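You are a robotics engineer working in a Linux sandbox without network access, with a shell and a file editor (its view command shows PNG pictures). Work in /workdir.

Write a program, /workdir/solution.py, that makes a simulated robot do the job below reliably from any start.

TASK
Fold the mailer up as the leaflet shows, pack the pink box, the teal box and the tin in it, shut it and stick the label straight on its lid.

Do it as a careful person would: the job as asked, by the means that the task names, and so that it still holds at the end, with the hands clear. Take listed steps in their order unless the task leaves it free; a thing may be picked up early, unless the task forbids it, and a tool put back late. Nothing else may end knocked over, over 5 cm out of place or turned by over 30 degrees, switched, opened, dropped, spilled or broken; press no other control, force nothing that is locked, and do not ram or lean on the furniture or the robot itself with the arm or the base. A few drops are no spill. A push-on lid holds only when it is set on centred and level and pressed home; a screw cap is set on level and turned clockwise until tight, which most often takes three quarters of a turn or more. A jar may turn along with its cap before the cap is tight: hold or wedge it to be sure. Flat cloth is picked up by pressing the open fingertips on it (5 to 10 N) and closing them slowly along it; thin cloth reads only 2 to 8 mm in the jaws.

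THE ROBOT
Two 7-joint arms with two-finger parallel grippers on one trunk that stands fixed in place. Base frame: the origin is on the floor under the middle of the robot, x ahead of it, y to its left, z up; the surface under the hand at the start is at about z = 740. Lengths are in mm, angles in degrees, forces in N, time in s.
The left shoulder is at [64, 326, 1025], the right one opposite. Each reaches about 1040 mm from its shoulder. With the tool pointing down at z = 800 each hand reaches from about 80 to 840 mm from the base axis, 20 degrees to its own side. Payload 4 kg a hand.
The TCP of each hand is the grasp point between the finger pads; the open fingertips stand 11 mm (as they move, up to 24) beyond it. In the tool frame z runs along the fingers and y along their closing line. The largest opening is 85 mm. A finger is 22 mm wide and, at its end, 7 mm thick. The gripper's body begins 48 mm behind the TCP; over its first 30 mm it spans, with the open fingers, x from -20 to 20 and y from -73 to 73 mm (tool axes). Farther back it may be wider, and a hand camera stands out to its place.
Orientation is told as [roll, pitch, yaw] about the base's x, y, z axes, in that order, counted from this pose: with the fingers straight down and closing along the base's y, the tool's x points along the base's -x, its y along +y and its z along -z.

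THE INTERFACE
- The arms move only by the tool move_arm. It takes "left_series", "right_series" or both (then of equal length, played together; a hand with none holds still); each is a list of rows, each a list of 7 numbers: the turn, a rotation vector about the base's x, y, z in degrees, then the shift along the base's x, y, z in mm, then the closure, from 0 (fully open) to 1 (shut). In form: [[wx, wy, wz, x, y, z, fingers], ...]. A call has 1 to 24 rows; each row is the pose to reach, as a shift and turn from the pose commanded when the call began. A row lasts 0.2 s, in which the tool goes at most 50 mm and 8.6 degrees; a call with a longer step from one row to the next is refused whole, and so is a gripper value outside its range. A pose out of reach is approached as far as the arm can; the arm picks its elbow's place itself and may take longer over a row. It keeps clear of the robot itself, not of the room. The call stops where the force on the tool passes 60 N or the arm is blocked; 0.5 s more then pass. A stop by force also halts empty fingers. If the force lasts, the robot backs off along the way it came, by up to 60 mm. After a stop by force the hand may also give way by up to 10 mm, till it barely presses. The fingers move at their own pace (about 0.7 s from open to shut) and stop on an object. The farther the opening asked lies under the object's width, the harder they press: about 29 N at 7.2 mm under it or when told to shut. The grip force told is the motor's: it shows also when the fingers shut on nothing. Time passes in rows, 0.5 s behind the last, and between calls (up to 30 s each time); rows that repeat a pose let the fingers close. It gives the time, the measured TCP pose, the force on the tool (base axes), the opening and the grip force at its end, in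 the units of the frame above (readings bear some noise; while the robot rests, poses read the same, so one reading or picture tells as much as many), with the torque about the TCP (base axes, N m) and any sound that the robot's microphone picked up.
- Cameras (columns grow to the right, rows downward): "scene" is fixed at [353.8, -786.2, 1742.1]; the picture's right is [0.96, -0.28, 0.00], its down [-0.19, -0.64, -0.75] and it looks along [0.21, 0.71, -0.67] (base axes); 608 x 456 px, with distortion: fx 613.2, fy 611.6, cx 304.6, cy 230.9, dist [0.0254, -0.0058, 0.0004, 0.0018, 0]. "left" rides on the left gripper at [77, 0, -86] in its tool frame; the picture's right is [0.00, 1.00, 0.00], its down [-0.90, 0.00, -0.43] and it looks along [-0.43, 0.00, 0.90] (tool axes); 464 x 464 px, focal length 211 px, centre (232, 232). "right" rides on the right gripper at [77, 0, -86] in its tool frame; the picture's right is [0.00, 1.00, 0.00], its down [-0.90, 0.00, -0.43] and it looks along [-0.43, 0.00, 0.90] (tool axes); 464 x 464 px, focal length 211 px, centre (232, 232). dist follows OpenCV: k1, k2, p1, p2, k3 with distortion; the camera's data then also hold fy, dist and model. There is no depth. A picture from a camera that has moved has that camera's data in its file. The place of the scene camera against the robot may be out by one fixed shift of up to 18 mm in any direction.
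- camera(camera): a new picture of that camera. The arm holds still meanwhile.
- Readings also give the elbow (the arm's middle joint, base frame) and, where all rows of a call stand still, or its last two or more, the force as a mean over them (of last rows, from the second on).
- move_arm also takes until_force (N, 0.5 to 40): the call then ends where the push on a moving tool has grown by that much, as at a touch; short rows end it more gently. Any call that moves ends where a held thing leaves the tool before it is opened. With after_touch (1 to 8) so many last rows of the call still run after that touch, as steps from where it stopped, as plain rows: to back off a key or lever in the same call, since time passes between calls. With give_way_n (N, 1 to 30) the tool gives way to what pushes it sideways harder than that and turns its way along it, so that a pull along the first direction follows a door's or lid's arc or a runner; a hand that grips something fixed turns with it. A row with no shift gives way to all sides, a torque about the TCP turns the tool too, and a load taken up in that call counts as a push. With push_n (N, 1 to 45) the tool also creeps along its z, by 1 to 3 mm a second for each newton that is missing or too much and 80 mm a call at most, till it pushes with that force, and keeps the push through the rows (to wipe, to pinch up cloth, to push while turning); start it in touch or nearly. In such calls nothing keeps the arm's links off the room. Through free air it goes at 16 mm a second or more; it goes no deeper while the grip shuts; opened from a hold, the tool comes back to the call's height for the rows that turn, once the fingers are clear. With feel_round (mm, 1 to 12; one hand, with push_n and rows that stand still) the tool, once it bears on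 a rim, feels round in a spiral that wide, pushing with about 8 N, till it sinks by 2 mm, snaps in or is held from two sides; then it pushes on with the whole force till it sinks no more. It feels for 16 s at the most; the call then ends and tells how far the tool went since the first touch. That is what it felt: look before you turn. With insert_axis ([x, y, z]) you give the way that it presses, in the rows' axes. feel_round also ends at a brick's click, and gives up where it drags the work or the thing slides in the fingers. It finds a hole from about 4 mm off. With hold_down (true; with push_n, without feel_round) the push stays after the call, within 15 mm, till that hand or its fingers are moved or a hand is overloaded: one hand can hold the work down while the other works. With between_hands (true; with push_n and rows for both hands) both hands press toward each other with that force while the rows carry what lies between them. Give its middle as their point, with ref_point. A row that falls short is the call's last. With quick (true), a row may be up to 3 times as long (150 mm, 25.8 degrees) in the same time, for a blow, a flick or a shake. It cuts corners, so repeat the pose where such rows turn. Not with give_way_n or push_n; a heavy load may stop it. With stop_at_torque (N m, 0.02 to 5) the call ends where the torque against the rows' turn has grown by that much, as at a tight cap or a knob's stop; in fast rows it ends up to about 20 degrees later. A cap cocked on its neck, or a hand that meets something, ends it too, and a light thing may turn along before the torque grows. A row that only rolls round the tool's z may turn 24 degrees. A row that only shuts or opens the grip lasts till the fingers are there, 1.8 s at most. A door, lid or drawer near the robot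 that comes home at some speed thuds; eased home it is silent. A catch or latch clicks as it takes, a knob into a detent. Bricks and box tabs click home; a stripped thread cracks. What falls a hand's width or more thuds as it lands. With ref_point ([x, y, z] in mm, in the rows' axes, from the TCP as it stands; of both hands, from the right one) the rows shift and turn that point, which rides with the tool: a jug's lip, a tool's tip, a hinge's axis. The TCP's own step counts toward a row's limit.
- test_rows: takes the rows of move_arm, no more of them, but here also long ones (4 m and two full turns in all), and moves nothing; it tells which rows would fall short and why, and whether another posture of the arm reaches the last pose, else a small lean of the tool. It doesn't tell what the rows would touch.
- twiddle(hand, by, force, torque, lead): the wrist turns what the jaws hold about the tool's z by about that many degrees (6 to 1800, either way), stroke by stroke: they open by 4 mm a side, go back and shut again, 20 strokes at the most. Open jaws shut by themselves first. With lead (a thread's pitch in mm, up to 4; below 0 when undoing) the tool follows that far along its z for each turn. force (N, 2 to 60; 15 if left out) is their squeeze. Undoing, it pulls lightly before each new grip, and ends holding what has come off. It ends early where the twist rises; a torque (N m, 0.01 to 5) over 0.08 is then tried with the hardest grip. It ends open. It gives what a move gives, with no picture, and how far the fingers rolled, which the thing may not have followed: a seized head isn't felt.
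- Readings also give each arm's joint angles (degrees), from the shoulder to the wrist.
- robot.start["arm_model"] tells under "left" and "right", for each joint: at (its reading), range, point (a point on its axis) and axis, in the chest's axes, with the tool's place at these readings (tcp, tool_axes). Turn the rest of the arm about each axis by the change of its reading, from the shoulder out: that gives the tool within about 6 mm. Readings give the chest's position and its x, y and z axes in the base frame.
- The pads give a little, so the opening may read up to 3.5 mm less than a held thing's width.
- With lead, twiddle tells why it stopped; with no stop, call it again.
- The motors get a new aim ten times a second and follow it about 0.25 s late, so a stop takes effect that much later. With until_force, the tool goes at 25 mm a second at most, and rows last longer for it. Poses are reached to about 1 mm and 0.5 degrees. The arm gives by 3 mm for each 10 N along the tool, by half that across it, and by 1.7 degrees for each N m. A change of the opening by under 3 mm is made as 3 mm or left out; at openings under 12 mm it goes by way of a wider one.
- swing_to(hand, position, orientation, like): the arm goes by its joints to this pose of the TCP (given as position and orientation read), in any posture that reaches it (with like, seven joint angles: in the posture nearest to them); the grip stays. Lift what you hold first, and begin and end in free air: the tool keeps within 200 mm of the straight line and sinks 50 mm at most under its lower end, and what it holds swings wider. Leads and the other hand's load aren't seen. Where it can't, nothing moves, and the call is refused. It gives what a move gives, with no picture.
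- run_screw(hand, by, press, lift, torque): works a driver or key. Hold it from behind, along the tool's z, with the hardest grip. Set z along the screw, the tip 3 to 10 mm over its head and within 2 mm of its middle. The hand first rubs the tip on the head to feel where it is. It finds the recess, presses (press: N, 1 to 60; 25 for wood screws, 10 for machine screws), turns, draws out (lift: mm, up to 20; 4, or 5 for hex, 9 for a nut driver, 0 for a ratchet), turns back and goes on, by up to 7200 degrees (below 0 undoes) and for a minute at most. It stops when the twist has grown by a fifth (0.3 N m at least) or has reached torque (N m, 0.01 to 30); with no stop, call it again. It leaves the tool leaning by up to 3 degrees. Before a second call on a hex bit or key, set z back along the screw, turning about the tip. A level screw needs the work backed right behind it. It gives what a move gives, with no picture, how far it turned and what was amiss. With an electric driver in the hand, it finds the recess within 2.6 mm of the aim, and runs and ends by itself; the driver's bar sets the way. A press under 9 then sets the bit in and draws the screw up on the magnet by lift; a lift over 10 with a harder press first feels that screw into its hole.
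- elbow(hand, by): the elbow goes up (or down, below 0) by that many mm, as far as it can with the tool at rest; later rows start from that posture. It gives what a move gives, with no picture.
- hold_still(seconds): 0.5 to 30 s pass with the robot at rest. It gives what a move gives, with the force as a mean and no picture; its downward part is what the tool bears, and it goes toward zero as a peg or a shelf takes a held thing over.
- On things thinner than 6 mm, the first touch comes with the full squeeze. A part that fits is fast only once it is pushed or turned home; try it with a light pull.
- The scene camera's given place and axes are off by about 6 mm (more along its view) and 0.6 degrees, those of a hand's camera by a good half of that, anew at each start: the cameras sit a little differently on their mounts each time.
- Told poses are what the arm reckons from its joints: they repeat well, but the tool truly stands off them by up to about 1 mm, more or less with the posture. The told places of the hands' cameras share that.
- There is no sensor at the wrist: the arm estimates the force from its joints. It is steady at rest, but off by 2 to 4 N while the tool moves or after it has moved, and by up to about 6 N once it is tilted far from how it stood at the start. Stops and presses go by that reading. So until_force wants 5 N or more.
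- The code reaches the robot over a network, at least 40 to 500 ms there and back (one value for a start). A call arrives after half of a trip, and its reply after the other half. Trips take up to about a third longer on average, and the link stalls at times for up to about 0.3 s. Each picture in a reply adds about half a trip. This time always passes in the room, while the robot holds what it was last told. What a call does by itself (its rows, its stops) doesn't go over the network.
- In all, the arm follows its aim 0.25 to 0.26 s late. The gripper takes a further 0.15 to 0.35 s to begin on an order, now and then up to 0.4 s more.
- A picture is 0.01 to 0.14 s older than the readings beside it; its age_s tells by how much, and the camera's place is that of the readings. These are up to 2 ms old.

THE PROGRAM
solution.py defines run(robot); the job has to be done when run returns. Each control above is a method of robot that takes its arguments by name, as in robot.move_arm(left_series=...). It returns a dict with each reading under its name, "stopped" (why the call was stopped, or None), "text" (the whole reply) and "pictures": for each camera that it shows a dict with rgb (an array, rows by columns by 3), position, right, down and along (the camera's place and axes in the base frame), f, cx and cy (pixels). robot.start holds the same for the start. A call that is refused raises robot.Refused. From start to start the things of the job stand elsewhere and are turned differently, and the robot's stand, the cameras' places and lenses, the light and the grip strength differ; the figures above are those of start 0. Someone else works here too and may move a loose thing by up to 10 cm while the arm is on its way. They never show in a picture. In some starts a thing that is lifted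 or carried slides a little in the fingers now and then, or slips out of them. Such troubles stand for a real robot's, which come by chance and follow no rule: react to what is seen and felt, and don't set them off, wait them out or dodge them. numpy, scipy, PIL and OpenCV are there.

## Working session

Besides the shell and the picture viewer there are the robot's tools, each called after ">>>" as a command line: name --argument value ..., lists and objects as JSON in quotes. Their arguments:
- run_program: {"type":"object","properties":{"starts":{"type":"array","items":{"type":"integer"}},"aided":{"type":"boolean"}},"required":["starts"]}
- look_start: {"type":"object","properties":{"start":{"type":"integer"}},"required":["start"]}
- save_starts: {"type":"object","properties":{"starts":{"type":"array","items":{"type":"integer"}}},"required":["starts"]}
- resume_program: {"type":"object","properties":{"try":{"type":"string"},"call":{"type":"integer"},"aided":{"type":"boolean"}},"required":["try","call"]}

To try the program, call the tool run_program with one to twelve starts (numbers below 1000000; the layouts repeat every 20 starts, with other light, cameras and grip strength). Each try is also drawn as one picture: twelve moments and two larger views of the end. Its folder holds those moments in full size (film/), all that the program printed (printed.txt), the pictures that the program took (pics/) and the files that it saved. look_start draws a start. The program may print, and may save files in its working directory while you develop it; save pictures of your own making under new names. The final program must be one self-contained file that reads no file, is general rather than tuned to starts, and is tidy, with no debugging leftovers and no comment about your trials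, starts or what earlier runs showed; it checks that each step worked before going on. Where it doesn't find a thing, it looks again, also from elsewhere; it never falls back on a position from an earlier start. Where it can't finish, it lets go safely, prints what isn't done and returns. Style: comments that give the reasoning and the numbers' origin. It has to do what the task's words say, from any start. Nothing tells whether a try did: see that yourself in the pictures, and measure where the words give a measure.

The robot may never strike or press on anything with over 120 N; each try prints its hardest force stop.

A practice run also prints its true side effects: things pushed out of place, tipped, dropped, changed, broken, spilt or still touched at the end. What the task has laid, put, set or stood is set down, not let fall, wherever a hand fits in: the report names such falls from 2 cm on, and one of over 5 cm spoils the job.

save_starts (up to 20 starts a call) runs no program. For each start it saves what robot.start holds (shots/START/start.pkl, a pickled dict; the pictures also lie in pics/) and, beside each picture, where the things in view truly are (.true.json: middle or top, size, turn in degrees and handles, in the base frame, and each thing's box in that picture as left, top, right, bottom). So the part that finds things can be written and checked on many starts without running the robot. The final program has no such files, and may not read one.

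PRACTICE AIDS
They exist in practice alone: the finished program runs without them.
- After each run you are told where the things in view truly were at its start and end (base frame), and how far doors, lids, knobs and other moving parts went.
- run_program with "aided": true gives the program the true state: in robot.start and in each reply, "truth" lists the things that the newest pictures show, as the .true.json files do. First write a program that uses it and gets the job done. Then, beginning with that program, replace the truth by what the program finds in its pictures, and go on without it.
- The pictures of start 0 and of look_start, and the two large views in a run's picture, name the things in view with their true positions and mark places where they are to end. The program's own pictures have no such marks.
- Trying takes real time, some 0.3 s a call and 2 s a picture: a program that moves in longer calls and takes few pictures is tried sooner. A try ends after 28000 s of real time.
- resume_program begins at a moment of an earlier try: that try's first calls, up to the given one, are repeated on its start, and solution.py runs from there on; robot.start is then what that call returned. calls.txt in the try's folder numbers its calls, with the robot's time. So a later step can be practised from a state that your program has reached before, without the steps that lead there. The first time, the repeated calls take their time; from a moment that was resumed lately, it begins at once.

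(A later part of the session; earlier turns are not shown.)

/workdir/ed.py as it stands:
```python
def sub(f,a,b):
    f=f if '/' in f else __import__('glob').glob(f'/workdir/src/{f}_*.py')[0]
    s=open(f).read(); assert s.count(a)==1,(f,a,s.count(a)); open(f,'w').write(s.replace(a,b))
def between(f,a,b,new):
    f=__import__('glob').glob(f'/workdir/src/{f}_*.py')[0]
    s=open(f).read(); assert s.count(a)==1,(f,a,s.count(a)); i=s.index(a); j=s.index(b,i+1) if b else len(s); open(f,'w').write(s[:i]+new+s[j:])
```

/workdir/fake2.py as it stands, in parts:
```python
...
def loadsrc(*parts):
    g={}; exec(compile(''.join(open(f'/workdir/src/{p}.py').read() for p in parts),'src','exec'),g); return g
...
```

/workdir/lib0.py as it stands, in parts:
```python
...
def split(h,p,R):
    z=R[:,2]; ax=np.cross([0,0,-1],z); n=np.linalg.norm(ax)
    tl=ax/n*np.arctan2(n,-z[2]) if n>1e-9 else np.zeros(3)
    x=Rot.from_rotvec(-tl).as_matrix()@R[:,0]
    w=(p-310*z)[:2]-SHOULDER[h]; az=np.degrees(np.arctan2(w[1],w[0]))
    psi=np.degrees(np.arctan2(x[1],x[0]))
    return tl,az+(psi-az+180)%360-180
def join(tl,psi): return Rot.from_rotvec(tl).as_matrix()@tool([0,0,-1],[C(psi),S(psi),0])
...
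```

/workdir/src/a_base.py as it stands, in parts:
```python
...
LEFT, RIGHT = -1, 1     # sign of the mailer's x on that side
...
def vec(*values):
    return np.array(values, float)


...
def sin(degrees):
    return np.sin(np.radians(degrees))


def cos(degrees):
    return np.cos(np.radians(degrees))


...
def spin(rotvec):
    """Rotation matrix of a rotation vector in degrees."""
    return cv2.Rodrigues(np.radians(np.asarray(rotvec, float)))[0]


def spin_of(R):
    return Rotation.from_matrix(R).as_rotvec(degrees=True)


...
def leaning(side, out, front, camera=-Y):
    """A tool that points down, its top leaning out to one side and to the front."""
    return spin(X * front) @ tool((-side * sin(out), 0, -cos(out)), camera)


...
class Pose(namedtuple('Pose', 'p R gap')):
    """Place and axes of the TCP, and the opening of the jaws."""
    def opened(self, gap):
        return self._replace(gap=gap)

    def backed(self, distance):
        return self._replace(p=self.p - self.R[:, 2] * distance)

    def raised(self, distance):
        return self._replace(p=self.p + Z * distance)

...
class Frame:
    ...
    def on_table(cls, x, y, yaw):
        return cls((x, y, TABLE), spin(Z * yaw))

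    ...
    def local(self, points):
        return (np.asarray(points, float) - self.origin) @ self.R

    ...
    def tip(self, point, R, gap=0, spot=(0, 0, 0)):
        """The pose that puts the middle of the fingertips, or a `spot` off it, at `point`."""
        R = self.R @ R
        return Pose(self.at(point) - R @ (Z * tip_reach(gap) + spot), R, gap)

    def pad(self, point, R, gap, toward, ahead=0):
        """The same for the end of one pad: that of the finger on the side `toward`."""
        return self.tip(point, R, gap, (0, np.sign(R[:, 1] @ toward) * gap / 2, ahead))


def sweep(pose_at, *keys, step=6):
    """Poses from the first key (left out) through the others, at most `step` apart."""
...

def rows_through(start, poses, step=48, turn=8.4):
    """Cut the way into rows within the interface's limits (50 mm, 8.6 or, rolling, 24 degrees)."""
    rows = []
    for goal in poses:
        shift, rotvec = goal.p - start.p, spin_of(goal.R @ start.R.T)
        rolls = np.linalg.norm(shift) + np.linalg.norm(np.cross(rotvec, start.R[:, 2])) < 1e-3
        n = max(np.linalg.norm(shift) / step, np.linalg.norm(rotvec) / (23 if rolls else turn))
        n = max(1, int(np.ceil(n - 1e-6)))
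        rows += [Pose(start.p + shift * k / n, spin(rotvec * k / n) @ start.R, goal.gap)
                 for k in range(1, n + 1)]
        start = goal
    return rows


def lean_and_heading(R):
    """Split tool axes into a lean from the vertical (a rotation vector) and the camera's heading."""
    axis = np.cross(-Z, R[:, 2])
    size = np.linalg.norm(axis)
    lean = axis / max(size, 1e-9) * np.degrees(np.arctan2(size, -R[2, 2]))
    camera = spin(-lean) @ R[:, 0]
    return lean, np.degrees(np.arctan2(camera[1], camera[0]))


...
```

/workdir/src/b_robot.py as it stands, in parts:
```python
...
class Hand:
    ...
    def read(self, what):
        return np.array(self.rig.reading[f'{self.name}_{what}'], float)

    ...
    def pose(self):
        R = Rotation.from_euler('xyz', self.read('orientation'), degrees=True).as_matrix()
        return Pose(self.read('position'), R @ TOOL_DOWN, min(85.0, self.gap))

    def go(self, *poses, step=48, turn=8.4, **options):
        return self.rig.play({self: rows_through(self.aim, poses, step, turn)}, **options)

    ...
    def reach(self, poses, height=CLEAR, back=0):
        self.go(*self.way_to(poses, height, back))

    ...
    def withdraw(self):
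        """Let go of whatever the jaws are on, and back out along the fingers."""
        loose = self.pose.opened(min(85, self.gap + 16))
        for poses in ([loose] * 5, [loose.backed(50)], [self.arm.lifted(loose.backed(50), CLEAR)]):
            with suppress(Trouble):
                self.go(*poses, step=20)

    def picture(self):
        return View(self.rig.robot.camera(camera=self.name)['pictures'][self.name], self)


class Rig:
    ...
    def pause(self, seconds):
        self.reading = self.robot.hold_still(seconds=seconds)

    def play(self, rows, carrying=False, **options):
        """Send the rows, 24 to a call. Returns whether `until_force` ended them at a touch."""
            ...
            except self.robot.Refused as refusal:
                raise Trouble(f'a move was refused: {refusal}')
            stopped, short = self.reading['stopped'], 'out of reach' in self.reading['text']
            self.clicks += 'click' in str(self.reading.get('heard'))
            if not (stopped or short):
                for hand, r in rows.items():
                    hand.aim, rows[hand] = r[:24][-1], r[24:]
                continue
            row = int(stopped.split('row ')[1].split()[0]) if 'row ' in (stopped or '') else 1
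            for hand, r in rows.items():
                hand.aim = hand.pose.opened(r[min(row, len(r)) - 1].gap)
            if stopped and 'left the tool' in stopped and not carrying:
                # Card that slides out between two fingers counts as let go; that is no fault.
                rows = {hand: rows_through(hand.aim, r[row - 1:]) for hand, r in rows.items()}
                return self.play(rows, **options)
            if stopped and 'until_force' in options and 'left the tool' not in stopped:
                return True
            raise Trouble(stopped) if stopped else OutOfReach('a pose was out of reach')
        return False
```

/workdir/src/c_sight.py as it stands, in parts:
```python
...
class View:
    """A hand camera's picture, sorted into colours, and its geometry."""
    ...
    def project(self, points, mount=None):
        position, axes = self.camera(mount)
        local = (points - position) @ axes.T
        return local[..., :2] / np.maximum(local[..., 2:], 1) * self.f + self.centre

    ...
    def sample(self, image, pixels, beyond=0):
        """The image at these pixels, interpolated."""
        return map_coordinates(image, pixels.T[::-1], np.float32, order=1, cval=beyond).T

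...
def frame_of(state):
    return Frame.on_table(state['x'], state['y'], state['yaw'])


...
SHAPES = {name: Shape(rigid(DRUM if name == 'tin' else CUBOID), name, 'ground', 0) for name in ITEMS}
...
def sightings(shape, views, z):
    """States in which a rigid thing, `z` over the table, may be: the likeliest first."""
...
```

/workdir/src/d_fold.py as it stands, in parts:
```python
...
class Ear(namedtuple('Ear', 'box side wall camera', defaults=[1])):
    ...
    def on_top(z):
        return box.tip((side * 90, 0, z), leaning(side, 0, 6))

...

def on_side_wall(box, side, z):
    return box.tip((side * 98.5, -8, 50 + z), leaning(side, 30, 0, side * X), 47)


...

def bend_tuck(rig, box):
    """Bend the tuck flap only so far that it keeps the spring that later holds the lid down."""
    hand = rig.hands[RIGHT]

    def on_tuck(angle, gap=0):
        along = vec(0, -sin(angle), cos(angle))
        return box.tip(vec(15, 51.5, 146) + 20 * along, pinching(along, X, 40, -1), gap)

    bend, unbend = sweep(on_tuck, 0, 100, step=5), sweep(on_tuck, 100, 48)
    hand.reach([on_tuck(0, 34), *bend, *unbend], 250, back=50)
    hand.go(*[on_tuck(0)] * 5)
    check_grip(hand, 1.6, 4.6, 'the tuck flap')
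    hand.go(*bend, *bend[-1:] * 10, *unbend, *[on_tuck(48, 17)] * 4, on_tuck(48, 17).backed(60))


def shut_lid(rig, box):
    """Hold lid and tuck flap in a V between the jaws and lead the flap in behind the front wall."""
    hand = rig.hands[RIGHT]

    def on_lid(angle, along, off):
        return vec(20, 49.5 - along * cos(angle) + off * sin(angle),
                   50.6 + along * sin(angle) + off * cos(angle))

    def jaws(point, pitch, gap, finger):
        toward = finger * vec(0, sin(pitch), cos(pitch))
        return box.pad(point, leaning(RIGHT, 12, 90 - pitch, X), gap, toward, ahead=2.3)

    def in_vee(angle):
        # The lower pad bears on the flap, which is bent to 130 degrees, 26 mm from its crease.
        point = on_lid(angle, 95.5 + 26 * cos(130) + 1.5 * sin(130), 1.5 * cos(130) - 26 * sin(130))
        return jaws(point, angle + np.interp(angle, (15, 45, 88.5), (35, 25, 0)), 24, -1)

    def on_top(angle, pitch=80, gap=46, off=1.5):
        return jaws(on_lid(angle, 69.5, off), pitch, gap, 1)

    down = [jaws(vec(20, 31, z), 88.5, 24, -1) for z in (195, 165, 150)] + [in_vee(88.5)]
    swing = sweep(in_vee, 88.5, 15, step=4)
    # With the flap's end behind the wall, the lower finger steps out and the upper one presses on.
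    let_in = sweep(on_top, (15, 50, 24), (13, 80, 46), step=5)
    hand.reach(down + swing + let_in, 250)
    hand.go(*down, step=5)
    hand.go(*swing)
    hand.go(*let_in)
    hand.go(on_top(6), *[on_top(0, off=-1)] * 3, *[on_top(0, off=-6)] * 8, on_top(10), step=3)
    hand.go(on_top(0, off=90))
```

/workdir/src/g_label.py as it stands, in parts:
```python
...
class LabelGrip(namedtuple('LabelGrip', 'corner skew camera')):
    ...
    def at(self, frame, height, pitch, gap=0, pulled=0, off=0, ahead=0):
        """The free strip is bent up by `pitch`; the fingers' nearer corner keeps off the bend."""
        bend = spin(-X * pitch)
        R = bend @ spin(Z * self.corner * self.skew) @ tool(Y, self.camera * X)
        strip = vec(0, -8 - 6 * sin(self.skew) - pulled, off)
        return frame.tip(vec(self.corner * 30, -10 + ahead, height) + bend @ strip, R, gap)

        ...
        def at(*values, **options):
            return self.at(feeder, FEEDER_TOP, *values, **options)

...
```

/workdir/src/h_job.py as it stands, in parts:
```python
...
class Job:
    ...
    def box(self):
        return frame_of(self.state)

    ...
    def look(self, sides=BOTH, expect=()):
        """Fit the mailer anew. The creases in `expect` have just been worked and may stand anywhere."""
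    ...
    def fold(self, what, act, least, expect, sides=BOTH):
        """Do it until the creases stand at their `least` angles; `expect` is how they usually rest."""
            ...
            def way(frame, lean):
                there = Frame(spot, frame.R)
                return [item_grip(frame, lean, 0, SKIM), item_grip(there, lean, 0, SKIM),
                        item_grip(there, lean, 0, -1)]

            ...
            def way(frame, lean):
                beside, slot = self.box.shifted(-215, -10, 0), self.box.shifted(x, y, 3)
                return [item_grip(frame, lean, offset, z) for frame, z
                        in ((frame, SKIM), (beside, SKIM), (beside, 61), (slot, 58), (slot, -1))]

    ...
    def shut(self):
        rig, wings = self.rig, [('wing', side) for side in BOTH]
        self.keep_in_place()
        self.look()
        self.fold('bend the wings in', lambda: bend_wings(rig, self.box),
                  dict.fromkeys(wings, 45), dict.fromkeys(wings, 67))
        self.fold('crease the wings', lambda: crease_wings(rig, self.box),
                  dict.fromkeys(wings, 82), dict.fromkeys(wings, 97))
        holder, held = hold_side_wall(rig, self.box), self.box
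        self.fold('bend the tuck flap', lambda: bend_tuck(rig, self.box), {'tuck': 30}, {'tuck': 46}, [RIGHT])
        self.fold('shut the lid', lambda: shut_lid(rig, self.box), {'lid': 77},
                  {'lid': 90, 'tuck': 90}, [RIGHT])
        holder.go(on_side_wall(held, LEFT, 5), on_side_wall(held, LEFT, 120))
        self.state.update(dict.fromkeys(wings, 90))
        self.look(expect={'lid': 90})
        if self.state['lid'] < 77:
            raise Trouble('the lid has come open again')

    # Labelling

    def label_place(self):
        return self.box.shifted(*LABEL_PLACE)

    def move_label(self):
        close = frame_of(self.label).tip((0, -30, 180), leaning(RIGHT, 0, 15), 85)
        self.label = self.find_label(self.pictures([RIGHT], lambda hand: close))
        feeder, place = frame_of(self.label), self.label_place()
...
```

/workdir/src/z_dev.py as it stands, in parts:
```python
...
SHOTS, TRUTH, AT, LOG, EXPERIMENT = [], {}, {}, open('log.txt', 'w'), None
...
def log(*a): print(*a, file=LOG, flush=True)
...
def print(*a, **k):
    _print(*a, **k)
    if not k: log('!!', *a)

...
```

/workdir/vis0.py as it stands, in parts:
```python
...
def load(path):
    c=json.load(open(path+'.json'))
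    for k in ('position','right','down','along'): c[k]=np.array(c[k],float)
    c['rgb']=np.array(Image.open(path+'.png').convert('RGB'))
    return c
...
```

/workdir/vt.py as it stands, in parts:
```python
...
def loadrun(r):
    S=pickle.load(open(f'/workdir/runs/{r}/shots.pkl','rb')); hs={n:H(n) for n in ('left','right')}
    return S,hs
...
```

View /workdir/v/m1.png

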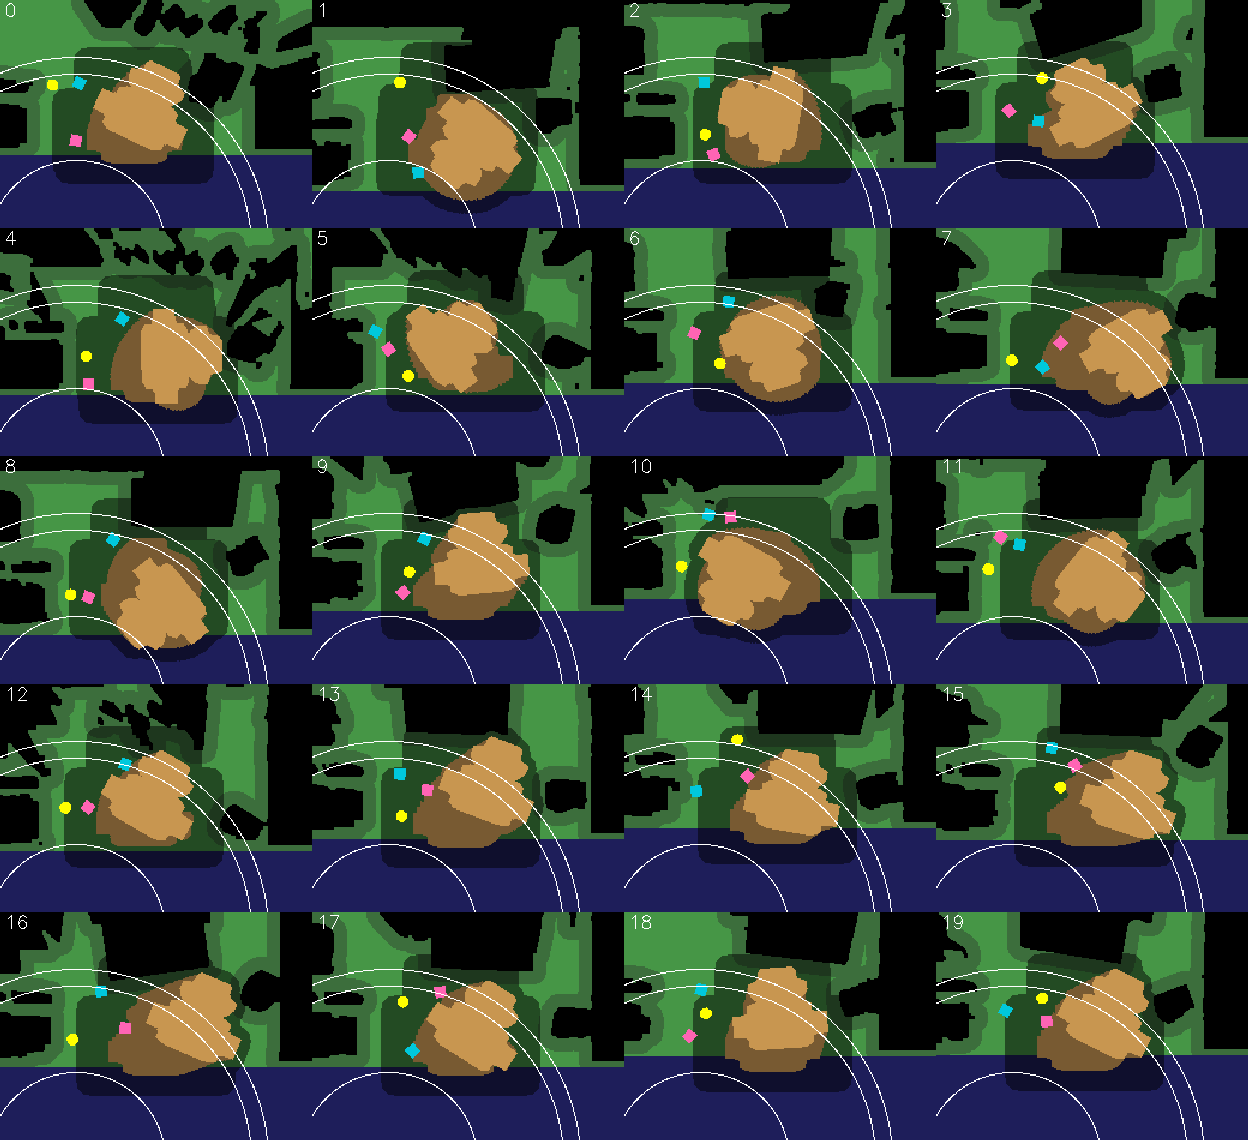

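```bash
cd /workdir && cp -r src src_065 && python3 - <<'E'
from ed import *
# ---- lid
between('d','def on_side_wall','def bend_tuck','''def on_side_wall(box, z):
    return box.tip((-98.5, -8, 50 + z), leaning(LEFT, 30, 0, -X), 47)


def hold_side_wall(rig, box):
    """The left hand presses on the top of its side wall, outside of the lid's way."""
    hand = rig.hands[LEFT]
    hand.reach([on_side_wall(box, 8)], back=60)
    hand.go(*[on_side_wall(box, -17)] * 3, step=4)


def leave_side_wall(rig, box):
    rig.hands[LEFT].go(on_side_wall(box, 5), on_side_wall(box, 5).backed(90))


''')
sub('d','''    hand.reach([on_tuck(0, 34), *bend, *unbend], 250, back=50)
''','''    hold_side_wall(rig, box)
    hand.reach([on_tuck(0, 34), *bend, *unbend], 250, back=50)
''')
sub('d','''on_tuck(48, 17).backed(60))
''','''on_tuck(48, 17).backed(60))
    leave_side_wall(rig, box)
''')
sub('d','''def shut_lid(rig, box):
    """Hold lid and tuck flap in a V between the jaws and lead the flap in behind the front wall."""
    hand = rig.hands[RIGHT]
''','''def shut_lid(rig, box, bent):
    """Hold lid and tuck flap in a V between the jaws and lead the flap in behind the front wall."""
    hand = rig.hands[RIGHT]
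    slope = 88.5 if bent < 8 else 90 - bent     # a lid that has been down before stays half shut
''')
sub('d','''    down = [jaws(vec(20, 31, z), 88.5, 24, -1) for z in (195, 165, 150)] + [in_vee(88.5)]
    swing = sweep(in_vee, 88.5, 15, step=4)
''','''    down = [jaws(on_lid(slope, along, off), slope, 24, -1)
            for along, off in ((145, -15), (115, -15.5), (100, -16), (80, -21))]
    swing = [in_vee(slope), *sweep(in_vee, slope, 15, step=4)]
''')
sub('d','''    hand.reach(down + swing + let_in, 250)
''','''    hold_side_wall(rig, box)
    hand.reach(down + swing + let_in, 250)
''')
sub('d','''    hand.go(on_top(0, off=90))
''','''    hand.go(on_top(0, off=90))
    leave_side_wall(rig, box)
''')
between('h','        holder, held = hold_side_wall','    # Labelling','''        self.fold('bend the tuck flap', lambda: bend_tuck(rig, self.box), {'tuck': 30}, {'tuck': 46})
        self.fold('shut the lid', lambda: shut_lid(rig, self.box, self.state['lid']),
                  {'lid': 77}, {'lid': 90, 'tuck': 90})

''')
E
cat > x_shut.py <<'E'
def EXPERIMENT(job):
    rig=job.rig
    rig.hands[LEFT].withdraw(); job.look(expect={'lid':50,'tuck':50})
    job.fold('shut the lid', lambda: shut_lid(rig, job.box, job.state['lid']), {'lid': 77}, {'lid': 90, 'tuck': 90})
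E
cat mk.py; python3 mk.py dev 065_start8:315 shut x_shut.py; python3 - <<'E'
import pickle,numpy as np
# item positions inside the box, from the saved pictures
from vt import *
G2=loadsrc('a_base','b_robot','c_sight','d_fold')
for s in (8,9,11,13,14,16):
    S,hs=loadrun(f'065_start{s}')
    out=[]
    for x in S:
        if x['tag'].startswith('pack the') and 'state' in x and x['cam']=='left':
            name=x['tag'][9:]; v=View(x['pic'],hs['left']); box=frame_of(x['state'])
            g=np.array([(a,b,25) for a in range(-84,85,3) for b in range(-48,49,3)]); w=v.sample(np.uint8(v.masks[name]),v.project(box.at(g)))
            t=x['truth'][name]; tl=box.local(t['centre'])
            if w.sum()*9<750: continue
            c=(g*w[:,None]).sum(0)/w.sum(); f=sightings(SHAPES[name],[v],3)
            out.append(f"{name[:4]} A={w.sum()*9:.0f} true {tl[0]:.0f},{tl[1]:.0f} cen {c[0]-tl[0]:.0f},{c[1]-tl[1]:.0f} fit {(box.local(frame_of(f[0]).origin)-tl)[:2].round() if f else None}")
    print(s,' | '.join(out))
E
```

```text
"""mk.py final | dev [NNN_startS:K first_step] [extra.py]"""
import sys
P=['a_base','b_robot','c_sight','d_fold','e_move','f_items','g_label','h_job']
s=''.join(open(f'/workdir/src/{p}.py').read().rstrip('\n')+'\n\n\n' for p in P).rstrip('\n')+'\n'
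if sys.argv[1]=='dev':
    s+='\n\n'+open('/workdir/src/z_dev.py').read()
    a=sys.argv[2:]
    if a and '_start' in a[0]:
        import pickle
        r,k=a[0].split(':'); A=pickle.load(open(f'/workdir/runs/{r}/at.pkl','rb')); blob=pickle.dumps({**pickle.loads(A[int(k)]),'table':A['table']})
        order=['survey','lay_out','raise_back_wall','raise_front_wall','close_sides','pack','shut','stick_label']
        s+=f"RESUME={blob!r}\nSKIP={order[:order.index(a[1])]!r}\n"; a=a[2:]
    else: s+='RESUME=None\n'
    for x in a: s+=open(x).read()
compile(s,'solution','exec'); open('/workdir/solution.py','w').write(s)
8 pink A=2447 true -44,21 cen -2,-10 fit [ 1. -6.] | teal A=1774 true 42,17 cen 1,-6 fit None | tin A=1675 true -1,-14 cen -1,-7 fit [ 3. -3.]
9 pink A=2208 true -46,23 cen -0,3 fit [3. 7.] | teal A=1946 true 47,22 cen -2,4 fit None | tin A=1656 true 1,-13 cen 5,4 fit [0. 7.]
11 pink A=2467 true -46,21 cen 1,2 fit [4. 6.] | teal A=1878 true 46,19 cen 2,3 fit None | tin A=1476 true -0,-13 cen 0,5 fit [3. 6.]
13 pink A=1995 true -49,18 cen -1,-2 fit [-0.  0.] | teal A=1963 true 46,18 cen -1,-3 fit None | tin A=1610 true -1,-12 cen -3,-4 fit [-1. -2.]
14 pink A=2518 true -46,21 cen -3,3 fit [0. 7.] | teal A=2135 true 46,21 cen -0,5 fit None | tin A=1279 true -1,-13 cen -6,6 fit [1. 5.]
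16 pink A=2213 true -49,18 cen 3,2 fit [4. 7.] | teal A=1938 true 46,17 cen 2,3 fit None | tin A=1576 true -1,-15 cen 0,3 fit [5. 7.]
```

>>> resume_program --try "065_start8" --call 315 --aided true

```text
start 8: the program ran to its end; ended at 975 s after 46 calls; force stops 1, the hardest at 60 N; side effects: none; picture: runs/066_start8/film.png
truly, at the start (base frame, mm): mailer middle [496.0, -62.0, 741.0], turned 39.0 degrees; pink box middle [512.0, 279.0, 752.0], turned -24.0 degrees; mailer inside top [494.0, -59.0, 743.0], turned 39.0 degrees; teal box middle [751.0, 175.0, 752.0], turned -126.0 degrees; tin middle [521.0, 351.0, 750.0], turned 175.0 degrees; label middle [625.0, -394.0, 816.0], turned -59.0 degrees; mailer left front ear middle [454.0, -188.0, 741.0], turned to -0.0 degrees (shut 90.0, open 0.0); mailer front wall middle [542.0, -120.0, 741.0], turned to 0.0 degrees (shut 90.0, open 0.0); mailer left outer wall middle [404.0, -135.0, 741.0], turned to -0.0 degrees (shut 90.0, open 0.0); mailer left wall top middle [382.0, -153.0, 741.0], turned to -0.0 degrees (shut 90.0, open 0.0); mailer left inner wall middle [361.0, -170.0, 741.0], turned to -0.0 degrees (shut 90.0, open 0.0); label feeder middle [670.0, -367.0, 777.0], turned -59.0 degrees; mailer left back ear middle [364.0, -74.0, 741.0], turned to 0.0 degrees (shut 90.0, open 0.0); mailer right lid wing middle [482.0, 115.0, 741.0], turned to 0.0 degrees (shut 90.0, open 0.0); mailer right front ear middle [628.0, -49.0, 741.0], turned to -0.0 degrees (shut 90.0, open 0.0); mailer back wall middle [450.0, -4.0, 741.0], turned to -0.0 degrees (shut 90.0, open 0.0)
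truly, at the end (base frame, mm): mailer middle [656.0, 31.0, 741.0], turned -63.0 degrees; pink box middle [652.0, 81.0, 755.0], turned -62.0 degrees; teal box middle [692.0, 2.0, 755.0], turned -62.0 degrees; tin middle [642.0, 25.0, 753.0], turned -176.0 degrees; label middle [625.0, -394.0, 816.0], turned -59.0 degrees; mailer tuck flap middle [614.0, 9.0, 843.0], turned to 50.7 degrees (shut 90.0, open 0.0); mailer left lid wing middle [619.0, 101.0, 806.0], turned to 98.1 degrees (shut 90.0, open 0.0); mailer left wall top middle [615.0, 111.0, 791.0], turned to 89.9 degrees (shut 90.0, open 0.0); mailer right lid wing middle [692.0, -40.0, 806.0], turned to 98.4 degrees (shut 90.0, open 0.0); mailer lid middle [666.0, 36.0, 819.0], turned to 52.0 degrees (shut 90.0, open 0.0); mailer right wall top middle [698.0, -49.0, 791.0], turned to 90.1 degrees (shut 90.0, open 0.0); mailer left outer wall middle [614.0, 114.0, 766.0], turned to 89.4 degrees (shut 90.0, open 0.0); mailer left inner wall middle [617.0, 108.0, 767.0], turned to 89.3 degrees (shut 90.0, open 0.0); mailer front wall middle [613.0, 8.0, 766.0], turned to 90.6 degrees (shut 90.0, open 0.0); mailer right outer wall middle [699.0, -52.0, 766.0], turned to 89.4 degrees (shut 90.0, open 0.0); mailer back wall middle [700.0, 53.0, 766.0], turned to 90.9 degrees (shut 90.0, open 0.0)
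truly, parts that move: mailer left front ear turns from 90 (shut) to 0 (open) degrees: -0 at the start, -76.2 to 149.2 on the way, 89.4 at the end; mailer front wall turns from 90 (shut) to 0 (open) degrees: 0 at the start, 0 to 160 on the way, 90.6 at the end; mailer left outer wall turns from 90 (shut) to 0 (open) degrees: -0 at the start, -0.1 to 90.5 on the way, 89.4 at the end; mailer left wall top turns from 90 (shut) to 0 (open) degrees: -0 at the start, -0.7 to 97.5 on the way, 89.9 at the end; mailer left inner wall turns from 90 (shut) to 0 (open) degrees: -0 at the start, -0 to 109.6 on the way, 89.3 at the end; mailer left back ear turns from 90 (shut) to 0 (open) degrees: 0 at the start, -77.2 to 140.9 on the way, 89.4 at the end; mailer right lid wing turns from 90 (shut) to 0 (open) degrees: 0 at the start, -0.5 to 172 on the way, 98.4 at the end; mailer right front ear turns from 90 (shut) to 0 (open) degrees: -0 at the start, -76 to 150.2 on the way, 89.4 at the end
CRASH ^^^^^^^^^^^^^^^^^^^^^^^^^^^^^^^^^^^^^^^^^^^^^^^^^^^^^^^^^^^^^^^^^^^^^^^^^^^^
  File "solution.py", line 1526, in fold
    raise Trouble(f'could not {what}')
<run_path>.Trouble: could not shut the lid
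```

```bash
cd /workdir && cut -c1-200 runs/066_start8/log.txt | head -30; cat > jf.py <<'E'
"""jf.py run a b: poses and forces per call"""
import pickle, numpy as np, sys
J=pickle.load(open(f'runs/{sys.argv[1]}/joints.pkl','rb'))
for n,name,tag,j,p,kw in J:
    if int(sys.argv[2])<=n<=int(sys.argv[3]):
        print(n,name[:4],tag[:14],'L',*np.round(p[0][0]).astype(int),np.round(p[0][2]).astype(int),p[0][3],'R',*np.round(p[1][0]).astype(int),np.round(p[1][2]).astype(int),p[1][3],''.join(k[0] for k in kw if 'series' in k), max([len(v) for k,v in kw.items() if 'series' in k] or [0]))
E
python3 jf.py 066_start8 5 22; ls runs/066_start8/film
```

```text
  look #6 t=882 q=0.81 607,28,-88 err 0.1,1.0,0.8  l=46(50) tf=53(51) llw=113(98)
shut the lid #6
   stop #11 stopped in row 7 (left hand): the held thing left the tool; the commanded pose is now the measured one []
  look #20 t=914 q=0.93 623,27,-81 err 0.3,0.3,0.8  l=48(51) tf=53(51) llw=113(98)
shut the lid #20
  look #33 t=943 q=0.90 640,27,-72 err 0.6,1.0,0.5  l=48(52) tf=52(51) llw=113(98)
shut the lid #33
  look #46 t=974 q=0.91 656,31,-63 err 1.2,0.4,0.3  l=49(52) tf=51(51) llw=113(98)
CRASH Traceback (most recent call last):
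  File "solution.py", line 1869, in run
    try: _run(spy)
         ~~~~^^^^^
  File "solution.py", line 1737, in run
    job = Job(robot)
  File "solution.py", line 1867, in Job
    if EXPERIMENT: EXPERIMENT(job); raise SystemExit
                   ~~~~~~~~~~^^^^^
  File "solution.py", line 1881, in EXPERIMENT
    job.fold('shut the lid', lambda: shut_lid(rig, job.box, job.state['lid']), {'lid': 77}, {'lid': 90, 'tuck': 90})
    ~~~~~~~~^^^^^^^^^^^^^^^^^^^^^^^^^^^^^^^^^^^^^^^^^^^^^^^^^^^^^^^^^^^^^^^^^^^^^^^^^^^^^^^^^^^^^^^^^^^^^^^^^^^^^^^^
  File "solution.py", line 1526, in fold
    raise Trouble(f'could not {what}')
<run_path>.Trouble: could not shut the lid

end 46 974.1
7 move shut the lid L 594 139 816 [ 0 -2  0] 47.2 R 563 -101 995 [0 0 0] 60.5 l 7
8 move shut the lid L 595 138 805 [-6 -1 22] 49.3 R 562 -101 995 [0 0 0] 60.5 l 9
9 move shut the lid L 595 138 805 [-4 -1 22] 49.3 R 533 -1 906 [-2 -2 -1] 24.5 r 8
10 move shut the lid L 598 139 804 [ 1  0 18] 49.3 R 575 -1 857 [-5 -6  3] 24.8 r 17
11 move shut the lid L 599 140 804 [ 0 -1  2] 47.6 R 581 1 850 [-2 -2  1] 24.5 r 12
12 move shut the lid L 599 140 804 [ 1 -1  3] 47.6 R 568 1 818 [-3 -3  0] 24.5 r 6
13 move shut the lid L 599 139 804 [ 0 -1  3] 47.6 R 565 2 827 [-2 -1  2] 46.9 r 6
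14 move shut the lid L 599 139 804 [ 0 -1  3] 47.6 R 563 2 820 [-2  0  2] 46.5 r 24
15 move shut the lid L 599 139 804 [ 0 -1  3] 47.6 R 564 1 822 [-1  0  1] 46.5 r 1
16 move shut the lid L 599 139 804 [0 0 4] 47.6 R 561 2 898 [ 0 -1 -1] 46.5 r 2
17 move shut the lid L 596 184 902 [-2 -4  0] 47.2 R 563 2 899 [-1 -1  0] 46.5 l 3
18 move shut the lid L 567 160 1006 [-2  0  0] 60.5 R 563 -101 994 [-1 -1  0] 60.5 lr 5
21 move shut the lid L 602 135 828 [ 0 -1 -2] 47.6 R 563 -101 994 [0 0 0] 60.5 l 7
22 move shut the lid L 602 135 806 [-3 -1  8] 47.9 R 563 -101 994 [0 0 0] 60.5 l 9
00_0s.png
01_33s.png
02_85s.png
03_115s.png
04_160s.png
05_234s.png
06_300s.png
07_428s.png
08_533s.png
09_667s.png
10_918s.png
11_975s.png
```

View /workdir/runs/066_start8/film.png

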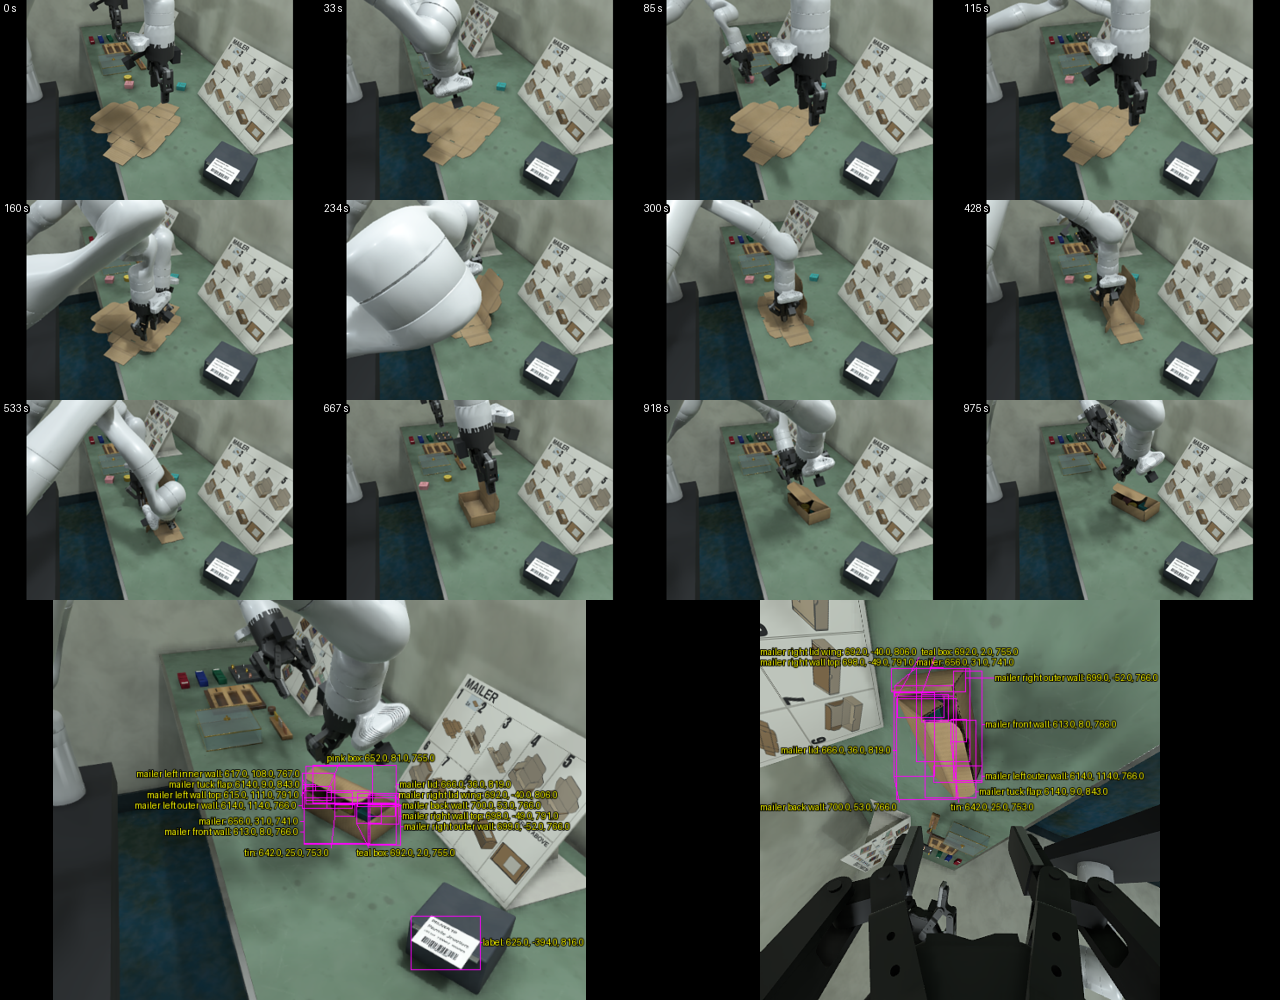

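```bash
cd /workdir && cat > x_hold.py <<'E'
def EXPERIMENT(job):
    rig=job.rig; L,R=rig.hands[LEFT],rig.hands[RIGHT]
    L.withdraw(); job.look(expect={'lid':50,'tuck':50})
    def true():
        R.picture(); t=TRUTH['mailer']; return Frame.on_table(t['centre'][0],t['centre'][1],t['yaw']), (t['centre'][:2],t['yaw'],t.get('tilt'))
    for lean,x,gap in ((30,98.5,47),(30,100.5,47),(18,98.5,47),(18,100.5,47),(18,98.5,70),(10,98.5,70),(18,96.5,70)):
        box,t0=true()
        at=lambda z: box.tip((-x,-8 if gap<50 else 0,50+z), leaning(LEFT,lean,0,-X), gap)
        L.go(at(40),at(8)); fs=[]
        for z in (0,-4,-8,-12,-17,-17):
            L.go(*[at(z)]*3,step=4); fs.append(f"{L.read('contact_force')[2]:.0f}/{L.read('contact_force')[1]:.0f}")
        _,t1=true(); log(lean,x,gap,' '.join(fs),L.gap,t0,t1)
        L.go(at(5),at(40))
E
python3 mk.py dev 065_start8:315 shut x_hold.py
```

```text
(no output)
```

>>> resume_program --try "065_start8" --call 315 --aided true

```text
start 8: the program ran to its end; ended at 974 s after 83 calls; force stops 0; side effects: none; picture: runs/067_start8/film.png
truly, at the start (base frame, mm): mailer middle [496.0, -62.0, 741.0], turned 39.0 degrees; pink box middle [512.0, 279.0, 752.0], turned -24.0 degrees; mailer inside top [494.0, -59.0, 743.0], turned 39.0 degrees; teal box middle [751.0, 175.0, 752.0], turned -126.0 degrees; tin middle [521.0, 351.0, 750.0], turned 175.0 degrees; label middle [625.0, -394.0, 816.0], turned -59.0 degrees; mailer left front ear middle [454.0, -188.0, 741.0], turned to -0.0 degrees (shut 90.0, open 0.0); mailer front wall middle [542.0, -120.0, 741.0], turned to 0.0 degrees (shut 90.0, open 0.0); mailer left outer wall middle [404.0, -135.0, 741.0], turned to -0.0 degrees (shut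 90.0, open 0.0); mailer left wall top middle [382.0, -153.0, 741.0], turned to -0.0 degrees (shut 90.0, open 0.0); mailer left inner wall middle [361.0, -170.0, 741.0], turned to -0.0 degrees (shut 90.0, open 0.0); label feeder middle [670.0, -367.0, 777.0], turned -59.0 degrees; mailer left back ear middle [364.0, -74.0, 741.0], turned to 0.0 degrees (shut 90.0, open 0.0); mailer right lid wing middle [482.0, 115.0, 741.0], turned to 0.0 degrees (shut 90.0, open 0.0); mailer right front ear middle [628.0, -49.0, 741.0], turned to -0.0 degrees (shut 90.0, open 0.0); mailer back wall middle [450.0, -4.0, 741.0], turned to -0.0 degrees (shut 90.0, open 0.0)
truly, at the end (base frame, mm): mailer middle [608.0, 28.0, 741.0], turned -88.0 degrees; pink box middle [626.0, 74.0, 755.0], turned -88.0 degrees; mailer inside top [612.0, 28.0, 743.0], turned -88.0 degrees; teal box middle [627.0, -14.0, 755.0], turned -88.0 degrees; tin middle [593.0, 29.0, 753.0], turned 159.0 degrees; label middle [625.0, -394.0, 816.0], turned -59.0 degrees; mailer left lid wing middle [606.0, 107.0, 809.0], turned to 98.1 degrees (shut 90.0, open 0.0); mailer left wall top middle [605.0, 118.0, 791.0], turned to 90.2 degrees (shut 90.0, open 0.0); mailer left outer wall middle [605.0, 121.0, 766.0], turned to 89.4 degrees (shut 90.0, open 0.0); mailer left inner wall middle [605.0, 114.0, 767.0], turned to 89.0 degrees (shut 90.0, open 0.0); mailer lid middle [620.0, 28.0, 821.0], turned to 49.4 degrees (shut 90.0, open 0.0); mailer tuck flap middle [563.0, 26.0, 848.0], turned to 50.8 degrees (shut 90.0, open 0.0); mailer back wall middle [657.0, 30.0, 766.0], turned to 90.6 degrees (shut 90.0, open 0.0); mailer front wall middle [559.0, 26.0, 766.0], turned to 90.5 degrees (shut 90.0, open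 0.0); mailer right lid wing middle [611.0, -52.0, 809.0], turned to 98.4 degrees (shut 90.0, open 0.0); mailer right wall top middle [611.0, -62.0, 791.0], turned to 90.1 degrees (shut 90.0, open 0.0)
truly, parts that move: mailer left front ear turns from 90 (shut) to 0 (open) degrees: -0 at the start, -0 to -0 on the way, -0 at the end; mailer front wall turns from 90 (shut) to 0 (open) degrees: 0 at the start, 0 to 90.7 on the way, 90.5 at the end; mailer left outer wall turns from 90 (shut) to 0 (open) degrees: -0 at the start, -0 to 90.5 on the way, 89.4 at the end; mailer left wall top turns from 90 (shut) to 0 (open) degrees: -0 at the start, -0 to 90.2 on the way, 90.2 at the end; mailer left inner wall turns from 90 (shut) to 0 (open) degrees: -0 at the start, -0 to 89.2 on the way, 89 at the end; mailer left back ear turns from 90 (shut) to 0 (open) degrees: 0 at the start, 0 to 0 on the way, 0 at the end; mailer right lid wing turns from 90 (shut) to 0 (open) degrees: 0 at the start, 0 to 98.4 on the way, 98.4 at the end; mailer right front ear turns from 90 (shut) to 0 (open) degrees: -0 at the start, -0 to 89.4 on the way, 89.4 at the end
```

```bash
cd /workdir && cut -c1-200 runs/067_start8/log.txt | head -30
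```

```text
  look #6 t=882 q=0.88 607,28,-88 err -0.0,0.4,0.9  l=47(50) tf=53(51) llw=113(98)
30 98.5 47 1/-0 3/-0 9/-1 15/-0 23/0 23/0 49.3 ([607.0, 28.0], -88.0, 0) ([607.0, 28.0], -88.0, 0)
   stop #16 stopped in row 2 (left hand): the held thing left the tool; the commanded pose is now the measured one []
30 100.5 47 -2/-2 2/-1 8/-0 14/-0 20/0 20/0 48.6 ([607.0, 28.0], -88.0, 0) ([607.0, 28.0], -88.0, 0)
   stop #27 stopped in row 2 (left hand): the held thing left the tool; the commanded pose is now the measured one []
18 98.5 47 0/-1 6/-2 12/-2 18/-2 25/-2 25/-2 49.7 ([607.0, 28.0], -88.0, 0) ([607.0, 28.0], -88.0, 0)
   stop #38 stopped in row 2 (left hand): the held thing left the tool; the commanded pose is now the measured one []
18 100.5 47 2/-4 6/-3 12/-2 18/-2 24/-1 24/-1 49.3 ([608.0, 28.0], -88.0, 0) ([608.0, 28.0], -88.0, 0)
   stop #49 stopped in row 2 (left hand): the held thing left the tool; the commanded pose is now the measured one []
18 98.5 70 -0/-2 4/-2 10/-1 15/-1 22/-1 22/-1 73.5 ([608.0, 28.0], -88.0, 0) ([608.0, 28.0], -88.0, 0)
   stop #60 stopped in row 2 (left hand): the held thing left the tool; the commanded pose is now the measured one []
10 98.5 70 1/-3 6/-3 10/-3 16/-2 22/-3 22/-3 73.8 ([608.0, 28.0], -88.0, 0) ([608.0, 28.0], -88.0, 0)
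   stop #71 stopped in row 2 (left hand): the held thing left the tool; the commanded pose is now the measured one []
18 96.5 70 -1/-2 4/-2 11/-1 17/-1 22/-1 23/-1 73.5 ([608.0, 28.0], -88.0, 0) ([608.0, 28.0], -88.0, 0)
   stop #82 stopped in row 2 (left hand): the held thing left the tool; the commanded pose is now the measured one []
end 83 974.1
```

```bash
cd /workdir && python3 - <<'E'
from ed import *
sub('d',"box.tip((-98.5, -8, 50 + z), leaning(LEFT, 30, 0, -X), 47)","box.tip((-98.5, 0, 50 + z), leaning(LEFT, 20, 0, -X), 66)")
sub('d',"on_side_wall(box, -17)","on_side_wall(box, -15)")
sub('d','''    slope = 88.5 if bent < 8 else 90 - bent     # a lid that has been down before stays half shut
''','')
sub('d','def shut_lid(rig, box, bent):','def shut_lid(rig, box, bent, tucked):')
between('d','    down = [jaws(on_lid(slope','    # With the flap','''    def on_flap_end(angle, flap, pitch, gap, off=0):
        end = on_lid(angle, 95.5 + 42 * cos(flap), -42 * sin(flap))
        return jaws(end - vec(0, off, 9), pitch, gap, -1)

    if bent < 25:
        slope = 88.5 if bent < 8 else 90 - bent
        down = [jaws(on_lid(slope, along, off), slope, 24, -1) for along, off in ((145, -15), (100, -16))]
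    else:   # a lid that has been down before stays half shut: gather its flap in by the end
        slope = 90 - bent
        wide = on_flap_end(slope, tucked, 90, 85, off=8)
        down = [wide.raised(60), wide, on_flap_end(slope, tucked, 90, 78),
                on_flap_end(slope, slope + 45, 85, 66)]
    down.append(in_vee(slope))
    swing = sweep(in_vee, slope, 15, step=4)
''')
sub('d','''    hand.go(*down, step=5)
''','''    hand.go(*down, step=5, turn=3)
''')
sub('h',"self.state['lid']),\n","self.state['lid'], self.state['tuck']),\n")
between('a','def rows_through','def lean_and_heading','''def rows_through(start, poses, step=48, turn=8.4):
    """Cut the way into rows within the interface's limits (50 mm, 8.6 or, rolling, 24 degrees)."""
    rows = []
    for goal in poses:
        shift, rotvec = goal.p - start.p, spin_of(goal.R @ start.R.T)
        rolls = np.linalg.norm(shift) + np.linalg.norm(np.cross(rotvec, start.R[:, 2])) < 1e-3
        n = max(np.linalg.norm(shift) / step, np.linalg.norm(rotvec) / (23 if rolls else turn))
        n = max(1, int(np.ceil(n - 1e-6)))
        rows += [Pose(start.p + shift * k / n, spin(rotvec * k / n) @ start.R, goal.gap)
                 for k in range(1, n + 1)]
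        start = goal
    return rows


''')
E
grep -n "def sweep" -A 8 src/a_base.py | head -3
```

```text
137:def sweep(pose_at, *keys, step=6):
138-    """Poses from the first key (left out) through the others, at most `step` apart."""
139-    keys = [np.atleast_1d(key).astype(float) for key in keys]
```

```bash
cd /workdir && python3 - <<'E'
from ed import *
between('d','def shut_lid','    # With the flap','''def shut_lid(rig, box, bent, tucked):
    """Hold lid and tuck flap in a V between the jaws and lead the flap in behind the front wall."""
    hand = rig.hands[RIGHT]
    slope = 88.5 if bent < 8 else 90 - bent     # a lid that has been down before stays half shut

    def on_lid(angle, along, off):
        return vec(49.5 - along * cos(angle) + off * sin(angle), 50.6 + along * sin(angle) + off * cos(angle))

    def on_flap(angle, flap, along):
        return on_lid(angle, 95.5 + along * cos(flap) + 1.5 * sin(flap), 1.5 * cos(flap) - along * sin(flap))

    def jaws(y, z, pitch, gap=24, finger=-1):
        toward = finger * vec(0, sin(pitch), cos(pitch))
        return box.pad((20, y, z), leaning(RIGHT, 12, 90 - pitch, X), gap, toward, ahead=2.3)

    def vee(angle):
        """The lower pad bears on the flap, which is bent to 130 degrees, 26 mm from its crease."""
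        return *on_flap(angle, 130, 26), angle + np.interp(angle, (15, 45, 88.5), (35, 25, 0)), 24

    def on_top(angle, pitch=80, gap=46, off=1.5):
        return jaws(*on_lid(angle, 69.5, off), pitch, gap, 1)

    if bent < 25:
        keys = [(*on_lid(slope, along, off), slope, 24) for along, off in ((145, -15), (100, -16))]
    else:   # pressed from above, such a lid would give before its flap: gather that in by its end
        y, z = on_flap(slope, tucked, 42)
        keys = [(y - 8, z + 50, 90, 85), (y - 8, z - 9, 90, 85), (y, z - 9, 90, 78),
                (*on_flap(slope, slope + 45, 42) - (0, 8), 85, 66)]
    down = [jaws(*keys[0]), *sweep(jaws, *keys, vee(slope), step=5)]
    swing = sweep(lambda angle: jaws(*vee(angle)), slope, 15, step=4)
''')
sub('d','''    hand.go(*down, step=5, turn=3)
''','''    hand.go(*down)
''')
between('b','            row = int(stopped.split','            if stopped and \'until_force\'','''            # After a stop the robot counts its rows from where the hands then stand.
            row = int(stopped.split('row ')[1].split()[0]) if 'row ' in (stopped or '') else 1
            idle = {hand: [hand.aim] * length for hand in self.hands.values() if hand.name in (stopped or '')}
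            rows = {hand: r[min(row, len(r)) - 1:] for hand, r in {**idle, **rows}.items()}
            for hand, r in rows.items():
                hand.aim = hand.pose.opened(r[0].gap)
            if stopped and 'left the tool' in stopped and not carrying:
                # Card that slides out between two fingers counts as let go; that is no fault.
                return self.play({hand: rows_through(hand.aim, r) for hand, r in rows.items()}, **options)
''')
E
cat > x_shut.py <<'E'
def EXPERIMENT(job):
    rig=job.rig; L,R=rig.hands[LEFT],rig.hands[RIGHT]
    L.withdraw(); job.look(expect={'lid':50,'tuck':50})
    # does a stop of the right hand reset the left one?
    hold_side_wall(rig,job.box); log('L',L.read('contact_force'),L.pose.p)
    p=job.box.tip((200,0,8),leaning(RIGHT,0,0)); R.reach([p]); log('touch',R.go(p.raised(-20),until_force=8),rig.reading['stopped']); rig.pause(1)
    log('L',L.read('contact_force'),L.pose.p); R.go(p.raised(100)); L.go(L.aim); log('L',L.read('contact_force'),L.pose.p)
    leave_side_wall(rig,job.box); job.look(expect={'lid':50,'tuck':50})
    job.fold('shut the lid', lambda: shut_lid(rig, job.box, job.state['lid'], job.state['tuck']), {'lid': 77}, {'lid': 90, 'tuck': 90})
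E
python3 mk.py dev 065_start8:315 shut x_shut.py
```

```text
(no output)
```

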